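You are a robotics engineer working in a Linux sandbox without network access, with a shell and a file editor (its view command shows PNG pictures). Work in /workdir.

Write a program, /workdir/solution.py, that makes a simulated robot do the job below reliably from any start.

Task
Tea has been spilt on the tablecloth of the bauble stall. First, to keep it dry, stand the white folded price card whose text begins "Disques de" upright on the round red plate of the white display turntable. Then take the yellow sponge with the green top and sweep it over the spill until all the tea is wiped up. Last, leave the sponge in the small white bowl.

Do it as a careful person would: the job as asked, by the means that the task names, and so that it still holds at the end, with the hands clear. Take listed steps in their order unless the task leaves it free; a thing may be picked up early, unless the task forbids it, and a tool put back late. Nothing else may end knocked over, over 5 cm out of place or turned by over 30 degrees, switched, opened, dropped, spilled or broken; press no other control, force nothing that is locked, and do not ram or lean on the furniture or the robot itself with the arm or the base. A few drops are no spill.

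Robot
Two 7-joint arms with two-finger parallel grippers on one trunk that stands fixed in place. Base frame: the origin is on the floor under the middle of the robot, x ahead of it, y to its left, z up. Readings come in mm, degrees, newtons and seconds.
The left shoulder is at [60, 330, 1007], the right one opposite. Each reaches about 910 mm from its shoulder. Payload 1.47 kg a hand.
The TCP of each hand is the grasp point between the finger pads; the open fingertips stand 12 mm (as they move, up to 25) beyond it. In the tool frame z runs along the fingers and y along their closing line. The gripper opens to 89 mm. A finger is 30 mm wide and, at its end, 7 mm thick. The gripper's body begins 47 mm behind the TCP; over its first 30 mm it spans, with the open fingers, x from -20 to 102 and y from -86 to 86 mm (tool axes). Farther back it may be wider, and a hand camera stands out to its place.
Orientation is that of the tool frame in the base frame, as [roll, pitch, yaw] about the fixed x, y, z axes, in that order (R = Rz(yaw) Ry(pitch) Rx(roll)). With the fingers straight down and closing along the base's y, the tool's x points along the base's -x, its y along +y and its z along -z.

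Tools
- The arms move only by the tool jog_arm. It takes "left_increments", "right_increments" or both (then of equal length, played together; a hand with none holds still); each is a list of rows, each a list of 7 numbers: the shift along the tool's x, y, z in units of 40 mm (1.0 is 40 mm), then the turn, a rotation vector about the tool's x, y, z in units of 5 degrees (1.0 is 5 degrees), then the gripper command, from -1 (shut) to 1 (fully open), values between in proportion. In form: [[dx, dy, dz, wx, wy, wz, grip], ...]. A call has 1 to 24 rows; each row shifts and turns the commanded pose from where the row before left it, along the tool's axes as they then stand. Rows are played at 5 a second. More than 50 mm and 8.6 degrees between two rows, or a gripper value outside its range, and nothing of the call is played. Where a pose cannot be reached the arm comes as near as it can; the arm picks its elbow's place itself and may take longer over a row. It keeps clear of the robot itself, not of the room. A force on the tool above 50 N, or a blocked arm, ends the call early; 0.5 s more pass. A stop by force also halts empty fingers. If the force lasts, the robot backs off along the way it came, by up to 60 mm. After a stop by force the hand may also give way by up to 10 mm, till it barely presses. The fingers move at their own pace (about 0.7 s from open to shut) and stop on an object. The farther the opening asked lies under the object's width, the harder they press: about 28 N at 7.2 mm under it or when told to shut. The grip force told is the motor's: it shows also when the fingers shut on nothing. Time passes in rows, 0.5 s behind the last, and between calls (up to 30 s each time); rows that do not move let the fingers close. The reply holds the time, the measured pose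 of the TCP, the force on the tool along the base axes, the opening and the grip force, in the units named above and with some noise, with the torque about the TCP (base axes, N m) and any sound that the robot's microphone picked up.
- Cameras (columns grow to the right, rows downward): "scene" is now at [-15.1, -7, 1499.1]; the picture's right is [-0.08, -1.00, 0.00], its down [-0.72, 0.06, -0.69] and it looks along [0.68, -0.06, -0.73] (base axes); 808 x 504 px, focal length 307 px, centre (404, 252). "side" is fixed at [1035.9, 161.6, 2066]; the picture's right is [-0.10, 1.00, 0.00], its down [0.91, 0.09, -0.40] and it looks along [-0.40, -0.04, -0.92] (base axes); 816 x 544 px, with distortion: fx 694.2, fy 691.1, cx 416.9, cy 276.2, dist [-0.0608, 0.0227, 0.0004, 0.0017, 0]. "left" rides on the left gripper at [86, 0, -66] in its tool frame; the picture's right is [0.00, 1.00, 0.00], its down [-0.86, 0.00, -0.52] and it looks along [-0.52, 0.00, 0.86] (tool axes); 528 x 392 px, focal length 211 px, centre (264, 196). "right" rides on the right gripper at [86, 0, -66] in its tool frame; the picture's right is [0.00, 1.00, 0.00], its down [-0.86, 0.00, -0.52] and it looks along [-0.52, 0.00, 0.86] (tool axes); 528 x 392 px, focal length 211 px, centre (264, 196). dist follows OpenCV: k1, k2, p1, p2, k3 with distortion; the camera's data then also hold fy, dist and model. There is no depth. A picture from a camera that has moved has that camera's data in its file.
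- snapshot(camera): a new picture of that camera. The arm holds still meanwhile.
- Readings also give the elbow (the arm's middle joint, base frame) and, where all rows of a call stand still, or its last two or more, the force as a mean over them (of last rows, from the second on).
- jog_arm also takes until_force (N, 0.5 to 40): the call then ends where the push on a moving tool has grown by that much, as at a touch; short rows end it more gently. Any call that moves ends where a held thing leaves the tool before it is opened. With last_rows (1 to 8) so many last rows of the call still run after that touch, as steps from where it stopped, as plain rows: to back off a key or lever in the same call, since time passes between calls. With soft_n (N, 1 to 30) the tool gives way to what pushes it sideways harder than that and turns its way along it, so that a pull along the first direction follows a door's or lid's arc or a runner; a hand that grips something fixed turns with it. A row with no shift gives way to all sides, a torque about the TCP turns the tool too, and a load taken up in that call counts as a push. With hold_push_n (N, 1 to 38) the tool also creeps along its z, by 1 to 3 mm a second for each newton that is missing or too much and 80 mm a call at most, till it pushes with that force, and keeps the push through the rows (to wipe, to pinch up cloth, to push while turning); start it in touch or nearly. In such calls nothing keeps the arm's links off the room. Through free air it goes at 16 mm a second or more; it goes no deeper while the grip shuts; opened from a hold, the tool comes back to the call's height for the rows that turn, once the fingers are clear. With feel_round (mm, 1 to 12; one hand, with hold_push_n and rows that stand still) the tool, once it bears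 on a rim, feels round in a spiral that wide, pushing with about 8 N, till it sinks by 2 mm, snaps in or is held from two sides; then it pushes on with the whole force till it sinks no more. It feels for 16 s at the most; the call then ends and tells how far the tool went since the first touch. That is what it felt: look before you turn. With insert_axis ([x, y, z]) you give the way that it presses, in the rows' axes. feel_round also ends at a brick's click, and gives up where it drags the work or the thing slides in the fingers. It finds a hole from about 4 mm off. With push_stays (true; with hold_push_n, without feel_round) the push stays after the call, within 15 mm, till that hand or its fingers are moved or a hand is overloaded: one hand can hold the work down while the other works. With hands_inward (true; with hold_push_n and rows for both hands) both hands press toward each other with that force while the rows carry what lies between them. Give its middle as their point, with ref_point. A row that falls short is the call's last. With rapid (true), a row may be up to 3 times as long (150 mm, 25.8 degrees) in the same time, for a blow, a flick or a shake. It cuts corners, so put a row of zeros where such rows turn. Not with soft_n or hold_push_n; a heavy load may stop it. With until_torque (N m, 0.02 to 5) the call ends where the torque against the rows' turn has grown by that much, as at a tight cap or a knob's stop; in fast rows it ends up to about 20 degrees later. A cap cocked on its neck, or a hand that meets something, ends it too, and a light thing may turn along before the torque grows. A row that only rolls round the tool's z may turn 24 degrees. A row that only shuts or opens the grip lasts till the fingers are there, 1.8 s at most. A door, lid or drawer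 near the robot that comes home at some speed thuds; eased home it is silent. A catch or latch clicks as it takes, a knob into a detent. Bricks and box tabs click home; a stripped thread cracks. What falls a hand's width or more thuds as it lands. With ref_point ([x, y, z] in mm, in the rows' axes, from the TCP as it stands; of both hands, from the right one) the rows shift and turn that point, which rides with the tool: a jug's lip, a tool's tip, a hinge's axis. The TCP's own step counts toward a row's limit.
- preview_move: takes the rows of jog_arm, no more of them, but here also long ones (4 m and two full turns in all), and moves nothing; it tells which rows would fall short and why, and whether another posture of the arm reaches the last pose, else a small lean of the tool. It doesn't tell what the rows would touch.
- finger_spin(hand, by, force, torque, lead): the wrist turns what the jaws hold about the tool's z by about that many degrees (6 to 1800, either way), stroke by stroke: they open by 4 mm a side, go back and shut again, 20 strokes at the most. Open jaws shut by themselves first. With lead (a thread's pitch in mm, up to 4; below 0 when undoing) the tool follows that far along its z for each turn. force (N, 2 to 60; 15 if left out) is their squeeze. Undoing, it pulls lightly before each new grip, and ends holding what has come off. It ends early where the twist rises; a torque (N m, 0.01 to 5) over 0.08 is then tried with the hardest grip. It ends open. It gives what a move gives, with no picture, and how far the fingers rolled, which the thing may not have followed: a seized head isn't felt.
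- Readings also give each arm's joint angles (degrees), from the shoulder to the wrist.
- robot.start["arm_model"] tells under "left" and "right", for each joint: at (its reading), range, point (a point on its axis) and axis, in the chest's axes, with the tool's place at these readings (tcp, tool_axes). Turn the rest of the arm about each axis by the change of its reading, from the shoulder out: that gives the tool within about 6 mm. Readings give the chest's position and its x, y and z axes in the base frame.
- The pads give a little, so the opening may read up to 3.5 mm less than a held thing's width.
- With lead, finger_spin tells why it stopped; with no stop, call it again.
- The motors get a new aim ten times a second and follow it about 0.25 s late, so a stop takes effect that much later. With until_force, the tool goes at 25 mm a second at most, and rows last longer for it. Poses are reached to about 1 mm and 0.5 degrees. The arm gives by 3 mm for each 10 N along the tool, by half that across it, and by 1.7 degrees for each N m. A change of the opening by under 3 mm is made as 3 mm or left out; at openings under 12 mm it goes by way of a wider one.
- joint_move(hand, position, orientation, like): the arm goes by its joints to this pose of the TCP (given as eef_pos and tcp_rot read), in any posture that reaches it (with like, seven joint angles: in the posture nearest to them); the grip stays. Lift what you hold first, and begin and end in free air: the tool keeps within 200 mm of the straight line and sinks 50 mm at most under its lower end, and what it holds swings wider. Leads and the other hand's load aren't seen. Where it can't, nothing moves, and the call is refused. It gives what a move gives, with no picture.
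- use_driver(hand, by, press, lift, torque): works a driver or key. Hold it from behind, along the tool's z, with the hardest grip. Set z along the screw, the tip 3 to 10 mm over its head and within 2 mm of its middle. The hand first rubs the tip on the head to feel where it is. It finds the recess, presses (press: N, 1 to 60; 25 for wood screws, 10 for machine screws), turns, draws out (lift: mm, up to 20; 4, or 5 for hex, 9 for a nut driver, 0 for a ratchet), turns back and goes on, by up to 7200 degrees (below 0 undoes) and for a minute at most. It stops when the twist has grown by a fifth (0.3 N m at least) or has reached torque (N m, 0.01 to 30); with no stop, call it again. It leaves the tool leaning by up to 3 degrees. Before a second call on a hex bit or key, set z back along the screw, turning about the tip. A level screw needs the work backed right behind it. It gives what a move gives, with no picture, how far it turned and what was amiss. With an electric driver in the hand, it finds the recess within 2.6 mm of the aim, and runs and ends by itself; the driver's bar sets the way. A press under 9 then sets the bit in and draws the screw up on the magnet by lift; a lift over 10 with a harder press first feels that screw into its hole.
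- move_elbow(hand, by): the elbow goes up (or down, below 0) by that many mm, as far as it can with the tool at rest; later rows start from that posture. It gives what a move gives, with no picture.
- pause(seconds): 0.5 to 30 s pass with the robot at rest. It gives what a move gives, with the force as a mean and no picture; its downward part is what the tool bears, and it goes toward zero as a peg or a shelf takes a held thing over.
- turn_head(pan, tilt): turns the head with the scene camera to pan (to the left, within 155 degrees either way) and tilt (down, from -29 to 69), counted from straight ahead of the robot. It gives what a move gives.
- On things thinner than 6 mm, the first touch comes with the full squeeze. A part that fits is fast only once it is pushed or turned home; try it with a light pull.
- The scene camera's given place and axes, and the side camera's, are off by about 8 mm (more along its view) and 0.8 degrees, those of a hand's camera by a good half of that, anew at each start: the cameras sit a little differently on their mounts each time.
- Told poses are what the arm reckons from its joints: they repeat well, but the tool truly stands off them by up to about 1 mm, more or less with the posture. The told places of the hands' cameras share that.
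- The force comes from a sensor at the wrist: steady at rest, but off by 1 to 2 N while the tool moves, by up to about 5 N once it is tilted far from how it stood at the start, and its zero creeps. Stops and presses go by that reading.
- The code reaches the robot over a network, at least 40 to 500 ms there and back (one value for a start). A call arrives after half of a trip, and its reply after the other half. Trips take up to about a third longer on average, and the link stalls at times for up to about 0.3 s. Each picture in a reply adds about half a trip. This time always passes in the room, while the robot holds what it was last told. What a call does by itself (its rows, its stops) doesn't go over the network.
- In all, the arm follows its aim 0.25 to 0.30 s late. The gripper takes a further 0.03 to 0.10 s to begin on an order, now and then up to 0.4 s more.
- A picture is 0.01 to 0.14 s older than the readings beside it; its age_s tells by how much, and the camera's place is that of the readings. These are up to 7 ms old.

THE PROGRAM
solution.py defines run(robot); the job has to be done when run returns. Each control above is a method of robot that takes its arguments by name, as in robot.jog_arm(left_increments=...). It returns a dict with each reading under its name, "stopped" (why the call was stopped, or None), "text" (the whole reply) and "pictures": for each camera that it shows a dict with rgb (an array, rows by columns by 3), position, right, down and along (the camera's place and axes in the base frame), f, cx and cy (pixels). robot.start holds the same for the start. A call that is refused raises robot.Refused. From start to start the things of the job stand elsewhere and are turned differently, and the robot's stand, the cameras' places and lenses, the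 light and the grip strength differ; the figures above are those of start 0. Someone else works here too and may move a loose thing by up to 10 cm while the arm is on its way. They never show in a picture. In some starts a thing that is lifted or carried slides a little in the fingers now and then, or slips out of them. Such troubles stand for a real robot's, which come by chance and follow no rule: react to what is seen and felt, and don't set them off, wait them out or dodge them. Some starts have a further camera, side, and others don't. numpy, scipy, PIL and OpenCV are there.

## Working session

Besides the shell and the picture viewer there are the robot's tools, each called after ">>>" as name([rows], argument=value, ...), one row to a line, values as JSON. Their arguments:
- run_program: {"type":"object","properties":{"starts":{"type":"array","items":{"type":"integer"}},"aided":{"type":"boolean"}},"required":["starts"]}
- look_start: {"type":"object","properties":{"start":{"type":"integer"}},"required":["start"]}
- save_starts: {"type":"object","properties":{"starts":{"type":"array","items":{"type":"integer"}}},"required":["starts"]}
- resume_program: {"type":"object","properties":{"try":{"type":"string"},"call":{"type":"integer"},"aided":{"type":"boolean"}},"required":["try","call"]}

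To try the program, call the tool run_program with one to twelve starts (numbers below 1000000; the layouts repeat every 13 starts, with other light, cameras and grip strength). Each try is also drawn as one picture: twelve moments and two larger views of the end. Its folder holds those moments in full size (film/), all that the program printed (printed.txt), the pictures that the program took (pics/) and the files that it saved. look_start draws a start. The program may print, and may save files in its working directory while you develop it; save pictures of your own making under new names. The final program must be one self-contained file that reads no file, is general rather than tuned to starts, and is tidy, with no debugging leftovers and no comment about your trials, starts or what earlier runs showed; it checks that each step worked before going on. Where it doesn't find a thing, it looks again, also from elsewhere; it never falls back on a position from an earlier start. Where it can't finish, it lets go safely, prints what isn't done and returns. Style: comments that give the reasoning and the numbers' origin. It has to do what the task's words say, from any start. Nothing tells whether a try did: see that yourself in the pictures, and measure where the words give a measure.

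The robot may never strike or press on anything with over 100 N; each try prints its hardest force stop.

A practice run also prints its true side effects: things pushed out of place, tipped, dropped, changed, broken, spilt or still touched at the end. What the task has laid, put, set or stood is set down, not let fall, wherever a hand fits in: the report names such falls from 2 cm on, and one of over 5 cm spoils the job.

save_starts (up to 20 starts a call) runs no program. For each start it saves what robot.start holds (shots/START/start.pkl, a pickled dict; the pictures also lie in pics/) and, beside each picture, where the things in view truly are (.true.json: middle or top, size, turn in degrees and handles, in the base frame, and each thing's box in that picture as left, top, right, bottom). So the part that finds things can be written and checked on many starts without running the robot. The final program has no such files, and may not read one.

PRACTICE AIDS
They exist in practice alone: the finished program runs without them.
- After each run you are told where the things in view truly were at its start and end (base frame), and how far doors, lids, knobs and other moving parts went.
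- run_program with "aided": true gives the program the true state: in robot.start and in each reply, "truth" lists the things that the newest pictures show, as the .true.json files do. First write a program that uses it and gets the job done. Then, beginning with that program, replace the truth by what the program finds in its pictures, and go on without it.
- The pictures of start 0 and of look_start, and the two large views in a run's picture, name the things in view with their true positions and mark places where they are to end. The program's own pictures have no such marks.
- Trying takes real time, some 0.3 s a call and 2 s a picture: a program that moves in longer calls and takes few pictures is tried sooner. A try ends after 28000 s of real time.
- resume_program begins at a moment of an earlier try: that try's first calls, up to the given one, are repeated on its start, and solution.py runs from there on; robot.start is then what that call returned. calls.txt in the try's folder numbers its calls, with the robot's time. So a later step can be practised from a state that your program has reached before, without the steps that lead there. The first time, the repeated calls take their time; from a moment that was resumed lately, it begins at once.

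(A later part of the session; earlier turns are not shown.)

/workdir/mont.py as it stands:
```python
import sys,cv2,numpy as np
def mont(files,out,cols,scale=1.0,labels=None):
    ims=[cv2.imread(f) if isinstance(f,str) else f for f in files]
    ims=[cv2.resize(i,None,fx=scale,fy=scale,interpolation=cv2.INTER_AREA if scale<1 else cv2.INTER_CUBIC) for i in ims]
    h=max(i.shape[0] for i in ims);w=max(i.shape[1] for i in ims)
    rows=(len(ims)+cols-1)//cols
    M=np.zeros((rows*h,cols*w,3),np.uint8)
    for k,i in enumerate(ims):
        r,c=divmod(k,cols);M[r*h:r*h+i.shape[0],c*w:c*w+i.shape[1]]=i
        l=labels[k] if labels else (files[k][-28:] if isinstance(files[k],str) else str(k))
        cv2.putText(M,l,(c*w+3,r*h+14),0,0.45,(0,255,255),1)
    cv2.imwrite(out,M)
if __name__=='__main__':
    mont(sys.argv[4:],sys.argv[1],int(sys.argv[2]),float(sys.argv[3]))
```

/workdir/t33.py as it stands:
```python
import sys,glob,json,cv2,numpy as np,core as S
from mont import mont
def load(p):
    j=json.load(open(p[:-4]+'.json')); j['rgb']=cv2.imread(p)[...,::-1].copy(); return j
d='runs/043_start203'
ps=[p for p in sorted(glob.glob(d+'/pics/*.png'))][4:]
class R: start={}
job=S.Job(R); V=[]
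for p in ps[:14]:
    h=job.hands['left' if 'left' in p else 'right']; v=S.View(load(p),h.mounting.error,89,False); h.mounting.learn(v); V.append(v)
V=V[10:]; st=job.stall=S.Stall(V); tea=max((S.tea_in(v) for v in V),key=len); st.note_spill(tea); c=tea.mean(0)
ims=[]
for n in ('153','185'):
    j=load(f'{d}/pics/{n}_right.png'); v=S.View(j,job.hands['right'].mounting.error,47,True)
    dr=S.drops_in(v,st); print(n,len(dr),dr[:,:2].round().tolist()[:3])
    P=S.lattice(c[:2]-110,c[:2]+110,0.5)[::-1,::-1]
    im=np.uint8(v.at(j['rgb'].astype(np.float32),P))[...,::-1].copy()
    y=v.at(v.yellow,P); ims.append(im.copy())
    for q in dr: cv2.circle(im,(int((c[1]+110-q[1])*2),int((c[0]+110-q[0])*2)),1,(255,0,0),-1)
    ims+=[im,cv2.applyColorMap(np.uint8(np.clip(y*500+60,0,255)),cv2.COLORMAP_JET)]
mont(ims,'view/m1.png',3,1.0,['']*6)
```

```bash
cd /workdir; cat src/b_map.py
```

```text
def wet_and_dry(view):
    """Points of the table 2 mm apart, and which of them look like tea and like bare cloth."""
    points = lattice((400, -600), (900, 600), 2)
    wet, cloth = (view.at(mask, points) > 0.5 for mask in (view.tea, view.cloth))
    return points, ndimage.binary_opening(wet, np.ones((2, 2))), cloth


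def tea_in(view):
    """The points of the largest puddle."""
    points, wet, cloth = wet_and_dry(view)
    labels, _ = ndimage.label(ndimage.binary_fill_holes(ndimage.binary_closing(wet, disc(2))))
    sizes = np.bincount(labels.ravel())
    for label in 1 + np.argsort(-sizes[1:])[:6]:
        # Wood and jute have the colour of tea too, but don't lie in the midst of white cloth.
        away = ndimage.distance_transform_edt(labels != label)
        if sizes[label] > 100 and cloth[(away > 3) & (away < 8)].mean() > 0.4:
            return points[labels == label]
    return np.zeros((0, 3))


def drops_in(view, stall):
    """The points that are still wet, where the puddle was or where the sponge may have pushed it.

    A drop is pale: 0.15 more yellow than the cloth, which varies by 0.03.  The blanket is 0.08 more
    yellow, or more if the cloth is overexposed, so a patch that isn't ringed by cloth on all sides
    must stand out from the blanket as well.
    """
    points, wet, cloth = wet_and_dry(view)
    away = stall.distance(stall.spill)
    near, blanket = (stall.at(cells, points) > 0.5 for cells in (
        (away < 45) & (stall.inland > 5), (away < 70) & (stall.distance(~stall.wares) > 10)))
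    if not (near & cloth).any():
        raise Mishap("the picture doesn't show the wiped cloth")
    yellow = view.at(view.yellow, points)
    yellow -= np.median(yellow[near & cloth])
    patches, _ = ndimage.label(yellow > 0.06)
    within = ndimage.binary_fill_holes(ndimage.binary_closing(cloth | wet, disc(3)))
    ringed = (patches > 0) & ~np.isin(patches, patches[~within])
    fleece = np.percentile(np.append(yellow[blanket], 0), 99)
    drops = near & (ringed | (yellow > max(fleece + 0.04, 0.11)))
    return points[ndimage.binary_opening(drops, np.ones((2, 2)))]


class Stall:
    """A map of the table from above: bare cloth, the spill, the job's things, other wares."""

    LOW, HIGH, CELL = (350.0, -600.0), (900.0, 750.0), 5.0

    def __init__(self, views):
        self.points = lattice(self.LOW, self.HIGH, self.CELL)
        self.things = {}
        self.spill = np.zeros(self.points.shape[:2], bool)
        # What stands on a spot hides it from every view, so one clear view shows it bare.
        cloth = np.any([view.at(view.cloth, self.points) > 0.5 for view in views], 0)
        cloth = ndimage.binary_opening(ndimage.binary_closing(cloth, disc(1)), disc(3))
        columns = cloth.any(0)
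        if columns.sum() < 50:
            raise Impossible("no tablecloth is in view")
        # The table's front edge: a line through where the cloth begins, whatever hides parts of it.
        x, y = self.points[..., 0], self.points[..., 1]
        slope, front = siegelslopes(x[cloth.argmax(0)[columns], 0], y[0, columns])
        self.inland = (x - front - slope * y + self.CELL).astype(np.float32)
        self.wares = ~cloth & (self.inland > 15)

    def at(self, grid, points):
        return sample(grid, (points[..., 1::-1] - self.LOW[::-1]) / self.CELL)

    def distance(self, cells):
        return ndimage.distance_transform_edt(~cells) * self.CELL

    def footprint(self, name, margin=0.0):
        _, place, yaw = self.things[name]
        if name in ("bowl", "plate"):
            radius = BOWL_RADIUS + 3 if name == "bowl" else TURNTABLE_RADIUS
            return apart(self.points, place) < radius + margin
        size = np.array(CARD if name == "card" else SPONGE)
        return (abs((self.points - place) @ turn_z(yaw))[..., :2] < size[:2] / 2 + margin).all(2)

    def note(self, name, found):
        """Enter a thing.  At its first place, what wasn't cloth is it and its shadow."""
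        first = name not in self.things
        self.things[name] = found
        if first:
            self.wares &= ~self.footprint(name, 25)

    def note_spill(self, tea):
        cells = np.rint((tea[:, :2] - self.LOW) / self.CELL).astype(int)
        self.spill[cells[:, 0], cells[:, 1]] = True
        self.wares &= self.distance(self.spill) > 10

    def heights(self, without):
        """How far things stand above the cloth, leaving out the one in hand.

        The pictures have no depth, so other wares are taken to rise with the distance from bare
        cloth: steeply to the 3 to 4 cm of the blanket, and on to the 10 cm of the largest baubles.
        """
        inward = self.distance(~self.wares)
        heights = np.minimum(3 * inward, np.minimum(25 + inward, 105))
        tall = {"card": CARD[2], "sponge": SPONGE[2], "bowl": BOWL_HEIGHT, "plate": PLATE_HEIGHT}
        for name, found in self.things.items():
            if name != without:
                top = found.place[2] - TABLE + tall[name]
                heights = np.maximum(heights, top * self.footprint(name))
        return heights.astype(np.float32)

    def floor(self, points):
        """How low a card can get at those points.  It is too large to reach the bowl's bottom."""
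        plate, bowl = (apart(points, self.things[name].place) for name in ("plate", "bowl"))
        hollow = BOWL_HEIGHT * (1 + 2 * (bowl / BOWL_RADIUS) ** 2) / 3
        return TABLE + np.maximum(PLATE_HEIGHT * (plate < PLATE_RADIUS - 3),
                                  hollow * (bowl < BOWL_RADIUS))

    def places(self, near=None, within=np.inf, every=1):
        """Where a thing may stand: on the table or, if that is known, on the plate."""
        places = self.points[::every, ::every][self.inland[::every, ::every] > 12]
        if near is not None:
            places = places[apart(places, near) < within]
        if "plate" in self.things:
            places[apart(places, self.things["plate"].place) < PLATE_RADIUS, 2] += PLATE_HEIGHT
        return places

    def room(self, without):
        """The distance from each spot to the nearest that isn't bare, dry cloth."""
        return np.minimum(self.distance((self.heights(without) > 0) | self.spill), self.inland)

    def harm(self, name):
        """How bad it is if the thing slips out over each spot.  On bare cloth it lands as it was
        held; in the tea it gets wet; on other things it topples; off the table's edge it is lost."""
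        heights = self.heights(name)
        harm = (1 + 3 * self.spill + np.where(heights > 0, 10 + heights / 3, 0)
                + 100 * np.exp(-np.maximum(self.inland, 0) / 8))
        covered = disc(50 / self.CELL)   # about half the diagonal of the card or the sponge
        return cv2.filter2D(harm.astype(np.float32), -1, covered / covered.sum())

    def clearance(self, name, feet, headings):
        """How high the thing's foot is carried: 15 mm over what lies under it or within 10 mm of
        it, since it may have slid several millimetres in the fingers.  The card is also kept 40 mm
        over the cloth: if it slips out, its fold then drops below the moving fingertips."""
        size, least = (CARD, 40) if name == "card" else (SPONGE, 0)
        grid = (np.array(size[:2]) / 2 + 10) * np.mgrid[-1:1:9j, -1:1:7j].reshape(2, -1).T
        under = feet[:, None] + grid @ np.stack([toward(headings), toward(headings + 90)], 1)
        return TABLE + np.maximum(15 + self.at(self.heights(name), under).max(1), least)

    def way(self, name, start, end, toll):
        """Points for the foot of a carried thing: the way of least harm and toll."""
        harm = (self.harm(name) + toll).ravel()
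        index = np.arange(toll.size).reshape(toll.shape)
        links = []
        for step in ((0, 1), (1, 0), (1, 1), (1, -1), (1, 2), (1, -2), (2, 1), (2, -1)):
            a = index[2:-2, 2:-2].ravel()
            b = a + step[0] * index.shape[1] + step[1]
            links.append((np.hypot(*step) * (harm[a] + harm[b]), a, b))
        costs, a, b = map(np.concatenate, zip(*links))
        graph = sparse.csr_matrix((costs, (a, b)), (index.size,) * 2)
        first, cell = (apart(self.points, p).argmin() for p in (start, end))
        before = dijkstra(graph, directed=False, indices=first, return_predecessors=True)[1]
        cells = [cell]
        while before[cells[-1]] >= 0:
            cells.append(before[cells[-1]])
        way = np.vstack([start, self.points.reshape(-1, 3)[cells[-2:0:-1]], end])
        way[1:-1] = ndimage.uniform_filter1d(way, 5, axis=0, mode="nearest")[1:-1]
        return np.vstack([[start] * 6, way, [end] * 6])   # time for turning on the spot
```

```bash
cd /workdir; export OMP_NUM_THREADS=1 OPENBLAS_NUM_THREADS=1; ls runs/052_start303/pics/*.png | head -24; sed -e 's/043_start203/052_start303/' -e "s/('153','185')/('132','165')/" t33.py > t36.py; python3 t36.py; cat build.sh; cat src/d_job.py
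```

```text
runs/052_start303/pics/000_left.png
runs/052_start303/pics/000_right.png
runs/052_start303/pics/000_scene.png
runs/052_start303/pics/000_side.png
runs/052_start303/pics/009_right.png
runs/052_start303/pics/011_right.png
runs/052_start303/pics/014_right.png
runs/052_start303/pics/016_right.png
runs/052_start303/pics/019_right.png
runs/052_start303/pics/025_left.png
runs/052_start303/pics/028_left.png
runs/052_start303/pics/030_left.png
runs/052_start303/pics/033_left.png
runs/052_start303/pics/035_left.png
runs/052_start303/pics/037_left.png
runs/052_start303/pics/040_left.png
runs/052_start303/pics/046_right.png
runs/052_start303/pics/048_right.png
runs/052_start303/pics/051_right.png
runs/052_start303/pics/054_right.png
runs/052_start303/pics/061_left.png
runs/052_start303/pics/067_right.png
runs/052_start303/pics/070_right.png
runs/052_start303/pics/077_left.png
132 22 [[632.0, -80.0], [632.0, -78.0], [634.0, -92.0]]
165 6 [[640.0, -14.0], [640.0, -12.0], [640.0, -10.0]]
#!/bin/bash
cd /workdir; cat src/a_see.py src/b_map.py src/c_arm.py src/d_job.py > core.py
if [ "$1" = final ]; then cp core.py solution.py; else cat core.py src/z_debug.py $@ > solution.py; fi
python3 -m py_compile solution.py


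# ----------------------------------------------------------------------------------------- job

# How a thing is taken: its size, the height of the fingertips over its foot, how far ahead of its
# middle they are, and the openings for coming down around it and for holding it.
# The fingertips meet the card's leaves 35 mm under the fold, where they are 24 mm apart; 8 mm less
# presses with some 6 N, half of what would crease it.  The sponge is held across its width,
# squashed by 14 mm, and near one end: the fingers have no room to open inside the bowl, and this
# keeps them above its rim when the other end is in.
Grasp = namedtuple("Grasp", "size tips ahead open shut")
GRASP = {"card": Grasp(CARD, 39.0, 0.0, 62.0, 16.0), "sponge": Grasp(SPONGE, 10.0, 25.0, 78.0, 46.0)}
LEANS = np.arange(0.0, 46.0, 5.0)
LEANS_MOST = 62.0   # beyond this the wrist would come down on the table
HEADINGS = np.arange(-180.0, 180.0, 10.0)
BOWL_TILT, BOWL_FLOOR = 38.0, 8.0


def holding(name, foot, heading, level, tilt=0.0):
    """The hand's pose when the thing's middle is over that point and its lowest edge is as high.

    The thing is level at the hand's lean `level`, and is now tilted by `tilt` beyond that.  The
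    fingers are 30 mm wide, so a leaning one reaches lower with its corner, and farther ahead.
    """
    grasp, lean, tipped = GRASP[name], np.radians(level), np.radians(tilt)
    rise = grasp.tips + fingertip(0) * np.cos(lean) + 15 * abs(np.sin(lean))
    ahead = grasp.ahead * (1 - level / 90)
    up = rise * np.cos(tipped) + ahead * np.sin(tipped) + grasp.size[0] / 2 * abs(np.sin(tipped))
    ahead = ahead * np.cos(tipped) - (rise - grasp.size[2] / 2) * np.sin(tipped)
    offset = np.multiply.outer(up, UP) + np.asarray(ahead)[..., None] * toward(heading)
    return pose_at(foot + offset, heading, level + tilt)


def foot_of(name, pose, level):
    """The reverse of holding."""
    from_origin = holding(name, np.zeros(3), pose[..., 3], level, pose[..., 4] - level)
    return (pose - from_origin)[..., :3]


def raised(pose, by):
    return pose + np.array([0, 0, by, 0, 0])


def moved(before, now):
    return apart(before.place, now.place) > 12 or abs(wrap(before.yaw - now.yaw, 180)) > 10


class Job:
    def __init__(self, robot):
        self.robot = robot
        self.hands = {side: Hand(robot, side) for side in ("right", "left")}
        self.stall = None
        self.tea = None
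        self.passes = 0   # of the sponge over the tea

    # Looking

    def use(self, side):
        """That hand, with the other one out of its way."""
        for other in self.hands.values():
            if other.side != side:
                other.park()
        if self.hands[side].wound_up() and not self.hands[side].holds():
            self.hands[side].park()
        return self.hands[side]

    def survey(self, attempt):
        """Pictures of the whole front of the stall; each attempt has other viewpoints."""
        height, forward = ((340, 0), (400, 70), (300, -30))[attempt % 3]
        spots = (("left", 130), ("left", 430), ("right", -60), ("right", -340))
        return [self.use(side).look_down(np.array([590.0 + forward, y, TABLE]), height)
                for side, y in spots]

    def places_for(self, name, near=None, within=np.inf):
        places = self.stall.places(near, within)
        # The white sides of the bowl and of the turntable mustn't pass for the card.
        for other, found in self.stall.things.items():
            on_table = places[:, 2] == TABLE
            if other == "plate" and name != other:
                places = places[~on_table | (apart(places, found.place) > PLATE_RADIUS + 20)]
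            if other == "bowl" and name == "card":
                places = places[apart(places, found.place) > BOWL_RADIUS + 10]
        if name in ("plate", "bowl"):
            places[:, 2] = TABLE
        return places

    def spot(self, name, views, near=None, within=np.inf):
        """Enter the thing in the map if the pictures show it."""
        found = fit(views, SHAPES[name], self.places_for(name, near, within))
        if name == "sponge" and "bowl" in self.stall.things:
            places = self.places_for("bowl", self.stall.things["bowl"].place, 60)
            filled = fit(views, SHAPES["filled bowl"], places)
            if filled.score > max(found.score, SHAPES["filled bowl"].least):
                self.stall.note("bowl", filled)
                found = filled._replace(place=filled.place + BOWL_FLOOR * UP)
        if found.score < SHAPES[name].least:
            return None
        self.stall.note(name, found)
        return found

    def read_card(self, guess):
        """Look at both leaves of what may be the card; enter it in the map if the words are right."""
        for _ in range(2):   # a second time if it wasn't quite where the hand looked
            middle = guess.place + CARD[2] / 2 * UP
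            eyes = guess.place + 110 * toward(guess.yaw + np.array([90.0, -90.0])) + 220 * UP
            side = min(self.hands, key=lambda side: sum(viewing(side, middle, eye)[0] for eye in eyes))
            views = [self.use(side).look_at(middle, eye) for eye in eyes]
            found = fit(views, SHAPES["card"], self.places_for("card", guess.place, 130))
            if found.score < 0.6:
                return False
            # Other writing correlates by a third at most, the right words by twice that.
            if max(wording(view, found) for view in views) > 0.48:
                self.stall.note("card", found)
                return True
            if apart(found.place, guess.place) < 15 and abs(wrap(found.yaw - guess.yaw, 180)) < 20:
                break
            guess = found
        return False

    def search(self, name, views):
        """Spot a thing anywhere on the stall.  Other cards, labels and shadows fit the card's
        outline too, so its words are read."""
        if name != "card":
            return bool(self.spot(name, views))
        places = self.places_for(name)
        for _ in range(3):
            guess = fit(views, SHAPES[name], places)
            if guess.score < 0.5:
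                break
            if self.read_card(guess):
                return True
            places = places[apart(places, guess.place) > 60]
        return False

    def take_stock(self):
        for side in self.hands:
            with suppress(Mishap):   # later pictures make up for any that are missed here
                self.use(side).calibrate()
        missing = ["plate", "sponge", "bowl", "card"]
        for attempt in range(3):
            with suppress(Mishap):
                views = self.survey(attempt)
                if self.stall is None:
                    self.stall = Stall(views)
                missing = [name for name in missing if not self.search(name, views)]
                if self.tea is None:
                    tea = max((tea_in(view) for view in views), key=len)
                    if len(tea):
                        self.tea = tea
                        self.stall.note_spill(tea)
            if not missing and self.tea is not None:
                return
        raise Impossible(f"not found: {', '.join(missing) or 'the spill'}")

    def around(self, near):
        """Pictures of a place: from two sides and then, if they are asked for, from four."""
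        point, views = np.append(near[:2], TABLE + 30), []
        for eyes in ([(-45, -85), (-45, 85)], [(65, 0), (-110, 0)]):
            for x, y in eyes:
                hand = self.use("left" if near[1] > 0 else "right")
                views.append(hand.look_at(point, point + (x, y, 240)))
            yield views

    def find(self, near, *names):
        """Look for things where they should be, and then everywhere."""
        for views in self.around(near):
            names = [name for name in names if not self.spot(name, views, near, 180)]
            if not names:
                return
        for name in names:
            if name == "card" and self.right_card(views, near, 220):
                continue
            for attempt in range(3):
                surveyed = self.survey(attempt)
                if self.search(name, surveyed):
                    break
                if name == "card" and self.right_card(surveyed, near, np.inf):
                    break
            else:
                raise Impossible(f"the {name} isn't to be seen anywhere")

    # Planning

    def effort(self, name, side, pose):
        """The cost of a pose that holds the thing, or is about to, and of the way up from it."""
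        dip = clash(self.stall, self.stall.heights(name), pose, GRASP[name].open)
        return np.maximum(strain(side, pose), strain(side, raised(pose, 50))) + dip / 10

    def easiest(self, name, side, poses):
        poses = poses.reshape(-1, 5)
        costs = self.effort(name, side, poses)
        return costs.min(), poses[costs.argmin()]

    def free_spots(self, name, near):
        """The 250 best spots for standing the thing on bare cloth, and their costs."""
        room = self.stall.room(name)[::2, ::2]
        spots, room = self.stall.points[::2, ::2][room > 0], room[room > 0]
        costs = (np.maximum(65 - room, 0) / 20) ** 2 + apart(spots, near) / 300
        best = np.argsort(costs)[:250]
        return spots[best], costs[best]

    def plan(self, name, cost_of_rest, holder):
        """Choose the hand and the grip: (side, pose of the grasp, pose of a stop or None).

        The hand must lean the same way at the grasp as at the goal, and neither arm reaches
        the whole stall.  So it may be best, or the only way, to stand the thing on bare cloth
        first, turned to suit the hand that takes it on from there.
        """
        _, place, yaw = self.stall.things[name]
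        ends = np.array([0.0, 180.0])
        rest = {side: np.array([cost_of_rest(side, lean) for lean in LEANS]) for side in self.hands}
        grasps = holding(name, place, wrap(yaw + ends)[:, None], LEANS)
        taking = {side: self.effort(name, side, grasps) + flipping(side, grasps) for side in self.hands}
        if holder:   # then the first grip is the one that it has
            for side, costs in taking.items():
                costs[:] = np.where((LEANS == holder.level) & (side == holder.side), 0, np.inf)
        plans = []
        for side in self.hands:
            total = taking[side] + rest[side]
            plans.append((total.min(), side, grasps.reshape(-1, 5)[total.argmin()], None))

        spots, crowding = self.free_spots(name, place)
        stops = holding(name, spots[:, None, None], HEADINGS[:, None], LEANS)
        setting = {side: np.concatenate([self.effort(name, side, some)   # in blocks, to spare memory
                                         for some in np.array_split(stops, 10)]) for side in self.hands}
        onward = np.min([(setting[side] + rest[side]).min(2) for side in self.hands], 0)
        onward = np.minimum(onward, np.roll(onward, len(HEADINGS) // 2, 1))
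        for side in self.hands:
            # The 2 stands for the chances of a mishap that one more grasp brings.
            total = 2 + taking[side].min(0) + setting[side] + (onward.T + crowding).T[..., None]
            best = np.unravel_index(total.argmin(), total.shape)
            grasp = grasps[taking[side][:, best[2]].argmin(), best[2]]
            plans.append((total.min(), side, grasp, stops[best]))
        cost, *plan = min(plans, key=lambda p: p[0])
        if not np.isfinite(cost):
            raise Impossible(f"no hand can bring the {name} where it has to go")
        return plan

    # Handling

    def holder(self):
        return next((hand for hand in self.hands.values() if hand.holds()), None)

    def grasp(self, name, side, pose):
        """Close that hand on the thing and return it, or None if the plan has to be made anew."""
        hand, before = self.use(side), self.stall.things[name]
        hand.opening = GRASP[name].open
        hand.travel(raised(pose, 55))
        # Someone may have moved it meanwhile.  From straight above, the white card shows only
        # faintly, so any doubt is settled by a proper look.
        found = fit([hand.look()], SHAPES[name], self.places_for(name, before.place, 40))
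        if found.score < 0.55 or moved(before, found):
            self.find(before.place, name)
            found = self.stall.things[name]
            if moved(before, found):
                return None
            self.use(side).travel(raised(pose, 55))
        self.stall.note(name, found)
        if name == "card" and self.stall.spill[self.stall.footprint(name)].any():
            print("The card has come to stand in the tea, so its foot is wet.")
        hand.level, heading = pose[4], pose[3] + wrap(found.yaw - pose[3], 180)
        self.close_on(hand, name, holding(name, found.place, heading, hand.level))
        return hand

    def close_on(self, hand, name, pose):
        hand.go([raised(pose, 45)])
        if hand.follow([pose], step=6, until_force=4):
            # A finger has landed on something.  If that is low, like the blanket's hem, a grip
            # from just above it still holds; the fingertips come forward by 6 mm as they close.
            if hand.pose()[2] > pose[2] + 10:
                raise Mishap(f"a finger landed on something beside the {name}")
            hand.shift(7 * UP)
        hand.grip(GRASP[name].shut, steps=5 if name == "card" else 0)
        if not hand.holds():
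            raise Mishap(f"the fingers closed beside the {name}")

    def take(self, name, cost_of_rest):
        """Get the thing into a grip that suits the rest of the step; returns the hand."""
        for _ in range(6):
            holder = self.holder()
            side, pose, stop = self.plan(name, cost_of_rest, holder)
< truncated lines 312-420 >
...ot = np.append(middle[:2], stall.floor(middle))
        if turn[2, 2] > np.cos(np.radians(7)) and abs(middle[2] - foot[2] - CARD[2] / 2) < 7:
            stall.note("card", Found(score, foot, np.degrees(np.arctan2(turn[1, 0], turn[0, 0]))))
            return True
        if abs(turn[2, 1]) > 0.55:   # over by a third of a right angle, it can't right itself
            self.roll_upright(middle, turn)
        elif turn[2, 2] > -0.3:
            self.lift_upright(middle, turn)
        else:
            raise Impossible("the card is stuck upside down")
        raise Mishap("the card had tumbled")

    def choose(self, options):
        """The hand and the pose of the cheapest of some (cost, side, pose)."""
        cost, side, pose = min(options, key=lambda option: option[0])
        if not np.isfinite(cost):
            raise Impossible("the card has tumbled out of reach")
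        return self.use(side), pose

    def roll_upright(self, middle, turn):
        """A card that lies on one leaf can't be gripped, but it can be rolled back on to its feet:
        the fingertips press on the raised foot and draw it over the other one."""
        feet = [middle + turn @ (0, y, -CARD[2] / 2) for y in (-CARD[1] / 2, CARD[1] / 2)]
        pivot, edge = sorted(feet, key=lambda foot: foot[2])
        across = np.degrees(np.arctan2(turn[0, 0], -turn[1, 0]))
        outward = toward(across) * np.sign((pivot - middle) @ toward(across))
        start = np.arctan2((edge - pivot) @ outward, (edge - pivot)[2])
        # Once the upper leaf is level (at 0.33), it follows the inner corner of the 30 mm wide tips
        # round the pivot, from which it is 48 mm away.  The arc is tighter than that, since the
        # card gives by 4 mm under the push and its lower foot slides back by up to 10 mm.
        angles = np.linspace(max(start - 0.33, 0), 1.05, 8)[:, None]
        arc = pivot + (38 * np.sin(angles) + 15) * outward + 44 * np.cos(angles) * UP
        if start < 0.3:   # before that, the tips lie flat on its edge and draw it along by friction
            arc[0] = edge + outward
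        arc += fingertip(30) * UP
        hand, arc = self.choose([(strain(side, poses).max(), side, poses) for side in self.hands
                                 for poses in pose_at(arc, wrap(across + np.array([[0], [180]])), 0.0)])
        hand.opening = 30.0
        hand.travel(raised(arc[0], 30))
        if start < 0.3:   # the push is twice the sensor's error in motion, so the touch is never lost
            hand.follow([raised(arc[0], 3)], step=5, until_force=3)
            hand.play([hand.row()] * 12, hold_push_n=4)
            if hand.pose()[2] < arc[0, 2] - 12:
                raise Mishap("the fingers missed the card's edge")
            draw = CARD[1] * (0.3 - np.sin(start)) * tool_axes(arc[0]) @ outward
            hand.play([hand.row(draw / 24)] * 24, hold_push_n=4)
        hand.follow(arc[1:], step=2, until_force=8)
        hand.shift(60 * UP, step=15)

    def lift_upright(self, middle, turn):
        """Take a card that leans on something, or stands on its end, and stand it on bare cloth.

        The grip is toward the fold's higher end: by 12 mm or, beside the bowl or the turntable,
        by 40 mm, which keeps the fingertips above them.
        """
        along, options = np.degrees(np.arctan2(-turn[0, 1], turn[1, 1])), []
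        for heading, off in product((along, wrap(along + 180)), (12, 40)):
            slope = np.arctan2(turn[:, 2] @ toward(heading), turn[2, 2])
            foot = (middle + off * turn[2, 0] * turn[:, 0]
                    - (CARD[2] * np.cos(slope) + CARD[0] * abs(np.sin(slope))) / 2 * UP)
            for level, side in product(np.degrees(slope) + np.arange(-15, 65, 5), self.hands):
                pose = holding("card", foot, heading, level, -np.degrees(slope))
                cost = self.effort("card", side, pose) + ((level - 20) / 50) ** 2 + off / 60
                options.append((cost if -25 < level < 92 else np.inf, side, (pose, level, off)))
        hand, (pose, level, off) = self.choose(options)
        hand.opening, hand.level = GRASP["card"].open, level
        hand.travel(raised(pose, 70))
        self.close_on(hand, "card", pose)
        hand.shift(15 * UP, step=5)
        if off > 12:   # it hangs lower than a card held at its middle, so it is turned up first
            above = raised(pose, 70)
            hand.go([above, np.append(above[:4], min(level, LEANS_MOST))], step=15)
        self.put_aside(hand, "card")

    def free_hands(self, name):
        """Leave both hands empty, open and clear.  Returns where the lower one last was."""
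        readings = self.robot.pause(seconds=0.5)
        for hand in self.hands.values():
            hand.readings = readings
        hand = min(self.hands.values(), key=lambda hand: hand.pose()[2])
        if hand.holds():
            try:
                self.put_aside(hand, name)
            except Mishap:
                if hand.holds():   # then it is set down right here, on whatever is there
                    hand.shift((TABLE + 25 - hand.pose()[2]) * UP, step=4, until_force=2)
        last = hand.pose()[:3]
        hand.grip(GRASP[name].open)
        hand.shift(max(CLEAR - last[2], 0) * UP, step=20)
        return last

    def persist(self, name, step):
        """Repeat a step until it tells that it worked."""
        lost = False
        for _ in range(25):
            try:
                if lost:
                    self.find(self.free_hands(name), name)
                lost = False
                if step():
                    return
            except Mishap as mishap:
                print("Looking again:", str(mishap).split(";")[0])
                lost = True
        raise Impossible(f"too many mishaps with the {name}")

    def still_there(self, name, view, least):
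        """Check in a picture, taken with a full hand, that a goal hasn't been moved."""
        before = self.stall.things[name].place
        found = fit([view], SHAPES[name], self.places_for(name, before, 130))
        if found.score < least:
            self.put_aside(self.holder(), "card" if name == "plate" else "sponge")
            self.find(before, name)
            return False
        self.stall.note(name, found)
        return apart(found.place, before) < 15

    # The steps

    def over_plate(self, side, lean):
        top = self.stall.things["plate"].place + PLATE_HEIGHT * UP
        return self.easiest("card", side, holding("card", top, HEADINGS, lean))

    def card_is_on_plate(self):
        """Upright, as the fitted shape is, and with its whole foot on the plate."""
        card, plate = (self.stall.things[name].place for name in ("card", "plate"))
        return card[2] > TABLE and apart(card, plate) < PLATE_RADIUS - np.hypot(*CARD[:2]) / 2 - 7

    def stand_card(self):
        if not self.card_is_on_plate():
            hand = self.take("card", lambda side, lean: self.over_plate(side, lean)[0])
            goal = self.over_plate(hand.side, hand.level)[1]
            self.carry(hand, "card", goal, any_heading=True)
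            goal[3] = hand.pose()[3]
            if not self.still_there("plate", hand.look(), 0.4):   # the hand hides a third of it
                return False
            self.set_down(hand, "card", goal)
            self.find(goal[:3], "plate", "card")
        return self.card_is_on_plate()

    def strokes(self, side, lean):
        """The best set of strokes over the tea: (cost, a pair of poses for each stroke).

        The sponge goes sideways, so that the fingers push it rather than drag it.  Each stroke
        runs on past the tea as far as the bowl, the wares and the table's edge allow.
        """
        heights = self.stall.heights("sponge")
        taken = heights > 15
        half = np.array([SPONGE[0] / 2, SPONGE[1] / 2, 0])
        outline = half * [(u, v, 0) for u in (-1, -0.5, 0, 0.5, 1) for v in (-1, 0, 1)]
        best = np.inf, []
        for heading in HEADINGS[::2]:
            turn = turn_z(heading)
            tea = self.tea @ turn
            low, high = tea.min(0), tea.max(0)
            # The sponge's ends overhang the tea by 12 mm, and the lanes overlap by half.
            spare = max((high - low)[0] / 2 + 12 - half[0], 0)
            lanes = (low + high)[0] / 2 + np.linspace(-spare, spare, int(np.ceil(spare / 22)) + 1)
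            along = np.arange(low[1] - 15, high[1] + 20, 5)
            cost, strokes, left = 0.0, [], np.ones(len(tea))
            for lane in lanes:
                feet = np.array([(lane, y, TABLE) for y in along]) @ turn.T
                poses = holding("sponge", feet, heading, lean)
                strains = strain(side, poses)
                free = (np.isfinite(strains) & (self.stall.at(self.stall.inland, feet) > 20)
                        & (clash(self.stall, heights, poses, 48) < 8)
                        & (self.stall.at(taken, feet[:, None] + outline @ turn.T).max(1) < 0.5))
                runs = ndimage.label(free)[0]
                if free.sum() < 3:
                    continue
                run = np.flatnonzero(runs == np.bincount(runs[free]).argmax())
                strokes.append(poses[run[[0, -1]]])
                cost = max(cost, strains[run].max() + 1 - len(run) / len(along))
                # Tea is taken for sure from 8 mm inside the swept area, and half at its edge.
                inside = np.min([half[0] - abs(tea[:, 0] - lane),
                                 half[1] + tea[:, 1] - along[run[0]],
                                 half[1] - tea[:, 1] + along[run[-1]]], 0)
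                left = np.clip(0.5 - inside / 16, 0, left)
            if strokes and left.mean() < 0.75:
                best = min(best, (cost + 20 * left.mean(), np.array(strokes)), key=lambda b: b[0])
        return best

    def in_bowl(self, side, level):
        """The best pose for the sponge in the bowl: (cost, pose).

        The sponge is longer than the bowl is wide, so it goes in with its free end down.  It then
        lies on the rim with that end against the far wall, its lowest edge 8 mm over the cloth
        and its middle 12 mm from the bowl's toward the raised end.
        """
        feet = self.stall.things["bowl"].place + BOWL_FLOOR * UP + 12 * toward(HEADINGS)
        poses = holding("sponge", feet, HEADINGS, level, BOWL_TILT)
        costs = np.maximum(strain(side, poses), self.effort("sponge", side, raised(poses, 10)))
        # Leaning farther, the gripper's body would come down on the rim.
        return costs.min() if level + BOWL_TILT < 70 else np.inf, poses[costs.argmin()]

    def sweep(self, hand, strokes):
        """Go along each stroke from both ends to 15 mm past its middle.  The sponge pushes a little
        tea ahead, which so stays in reach and gets neither under the blanket nor off the table."""
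        room = np.minimum(self.stall.distance(self.stall.heights("sponge") > 0), self.stall.inland)
        roomier = self.stall.at(room, foot_of("sponge", strokes, hand.level)).sum(0).argmax()
        self.carry(hand, "sponge", strokes[0, roomier])
        height = np.inf
        for stroke, end in product(strokes, (roomier, 1 - roomier)):
            start, far = stroke[end], stroke[1 - end]
            hand.go([raised(start, 14)], step=15)
            self.touch_down(hand, start, 3)
            height = min(height, hand.pose()[2] - 1.5)   # the lowest touch is the one on the cloth
            stop = start + min(0.5 + 15 / apart(start, far), 1) * (far - start)
            hand.follow([raised(stop, height - stop[2])], step=5, until_force=6)
            hand.shift(12 * UP, step=12)
            if not hand.holds():
                raise Mishap("the sponge slipped out of the fingers")

    def cloth_is_dry(self):
        return len(self.tea) == 0

    def wipe(self):
        """One pass over the tea.  Tells whether wiping is over: the cloth is dry, or what is left
        is out of reach or has withstood six passes."""
        plans = {key: self.strokes(*key) for key in product(self.hands, LEANS)}
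        if self.passes == 6 or not any(len(strokes) for _, strokes in plans.values()):
            return True
        hand = self.take("sponge", lambda *key: plans[key][0] + min(self.in_bowl(*key)[0], 4))
        self.sweep(hand, plans[hand.side, hand.level][1])
        view = self.peek(hand, self.stall.points[self.stall.spill].mean(0), 150)
        self.tea = drops_in(view, self.stall)
        self.passes += 1
        if self.passes == 1:   # specks are too small to see, so all is gone over again, 10 mm wider
            wider = self.stall.distance(self.stall.spill) <= 10
            self.tea = np.vstack([self.tea, self.stall.points[wider]])
        return self.cloth_is_dry()

    def sponge_is_in_bowl(self):
        return self.stall.things["sponge"].place[2] == TABLE + BOWL_FLOOR

    def leave_sponge(self):
        self.stall.spill[:] = False
        if not self.sponge_is_in_bowl():
            hand = self.take("sponge", lambda side, lean: self.in_bowl(side, lean)[0])
            view = self.peek(hand, self.stall.things["bowl"].place, 125)
            if not self.still_there("bowl", view, SHAPES["bowl"].least):
                return False
            goal = self.in_bowl(hand.side, hand.level)[1]
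            # In on a slant, so that the low end passes well inside the rim.
            slant = np.append(UP + 0.4 * toward(goal[3]), (0, 0))
            self.carry(hand, "sponge", goal + 55 * slant)
            hand.go([goal + 30 * slant], step=10)
            stopped = hand.follow([goal - 12 * slant], step=2, until_force=3)
            if not (stopped and hand.holds() and hand.pose()[2] < goal[2] + 15):
                raise Mishap("the sponge didn't come to rest deep in the bowl")
            hand.grip(70)
            hand.grip(89)
            hand.shift(-50 * tool_axes(goal)[2], step=15)
            self.find(goal[:3], "sponge")
        return self.sponge_is_in_bowl()

    def check_card(self):
        self.find(self.stall.things["plate"].place, "plate", "card")
        return self.stand_card()


def run(robot):
    job = Job(robot)
    steps = [("stand the card on the turntable", "card", job.stand_card),
             ("wipe up the tea", "sponge", job.wipe),
             ("leave the sponge in the bowl", "sponge", job.leave_sponge),
             ("see that the card still stands", "card", job.check_card)]
    try:
        job.take_stock()
        while steps:
            job.persist(*steps[0][1:])
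            steps.pop(0)
        print("Done." if job.cloth_is_dry() else "Not done: some tea is left.  The rest is done.")
    except (Impossible, Mishap, robot.Refused) as trouble:
        print(f"Stopped: {trouble}.  Not done: {'; '.join(step[0] for step in steps)}.")
        with suppress(Mishap, robot.Refused):
            job.free_hands(steps[0][1])
    for hand in job.hands.values():
        with suppress(Mishap, robot.Refused):
            hand.park()
```

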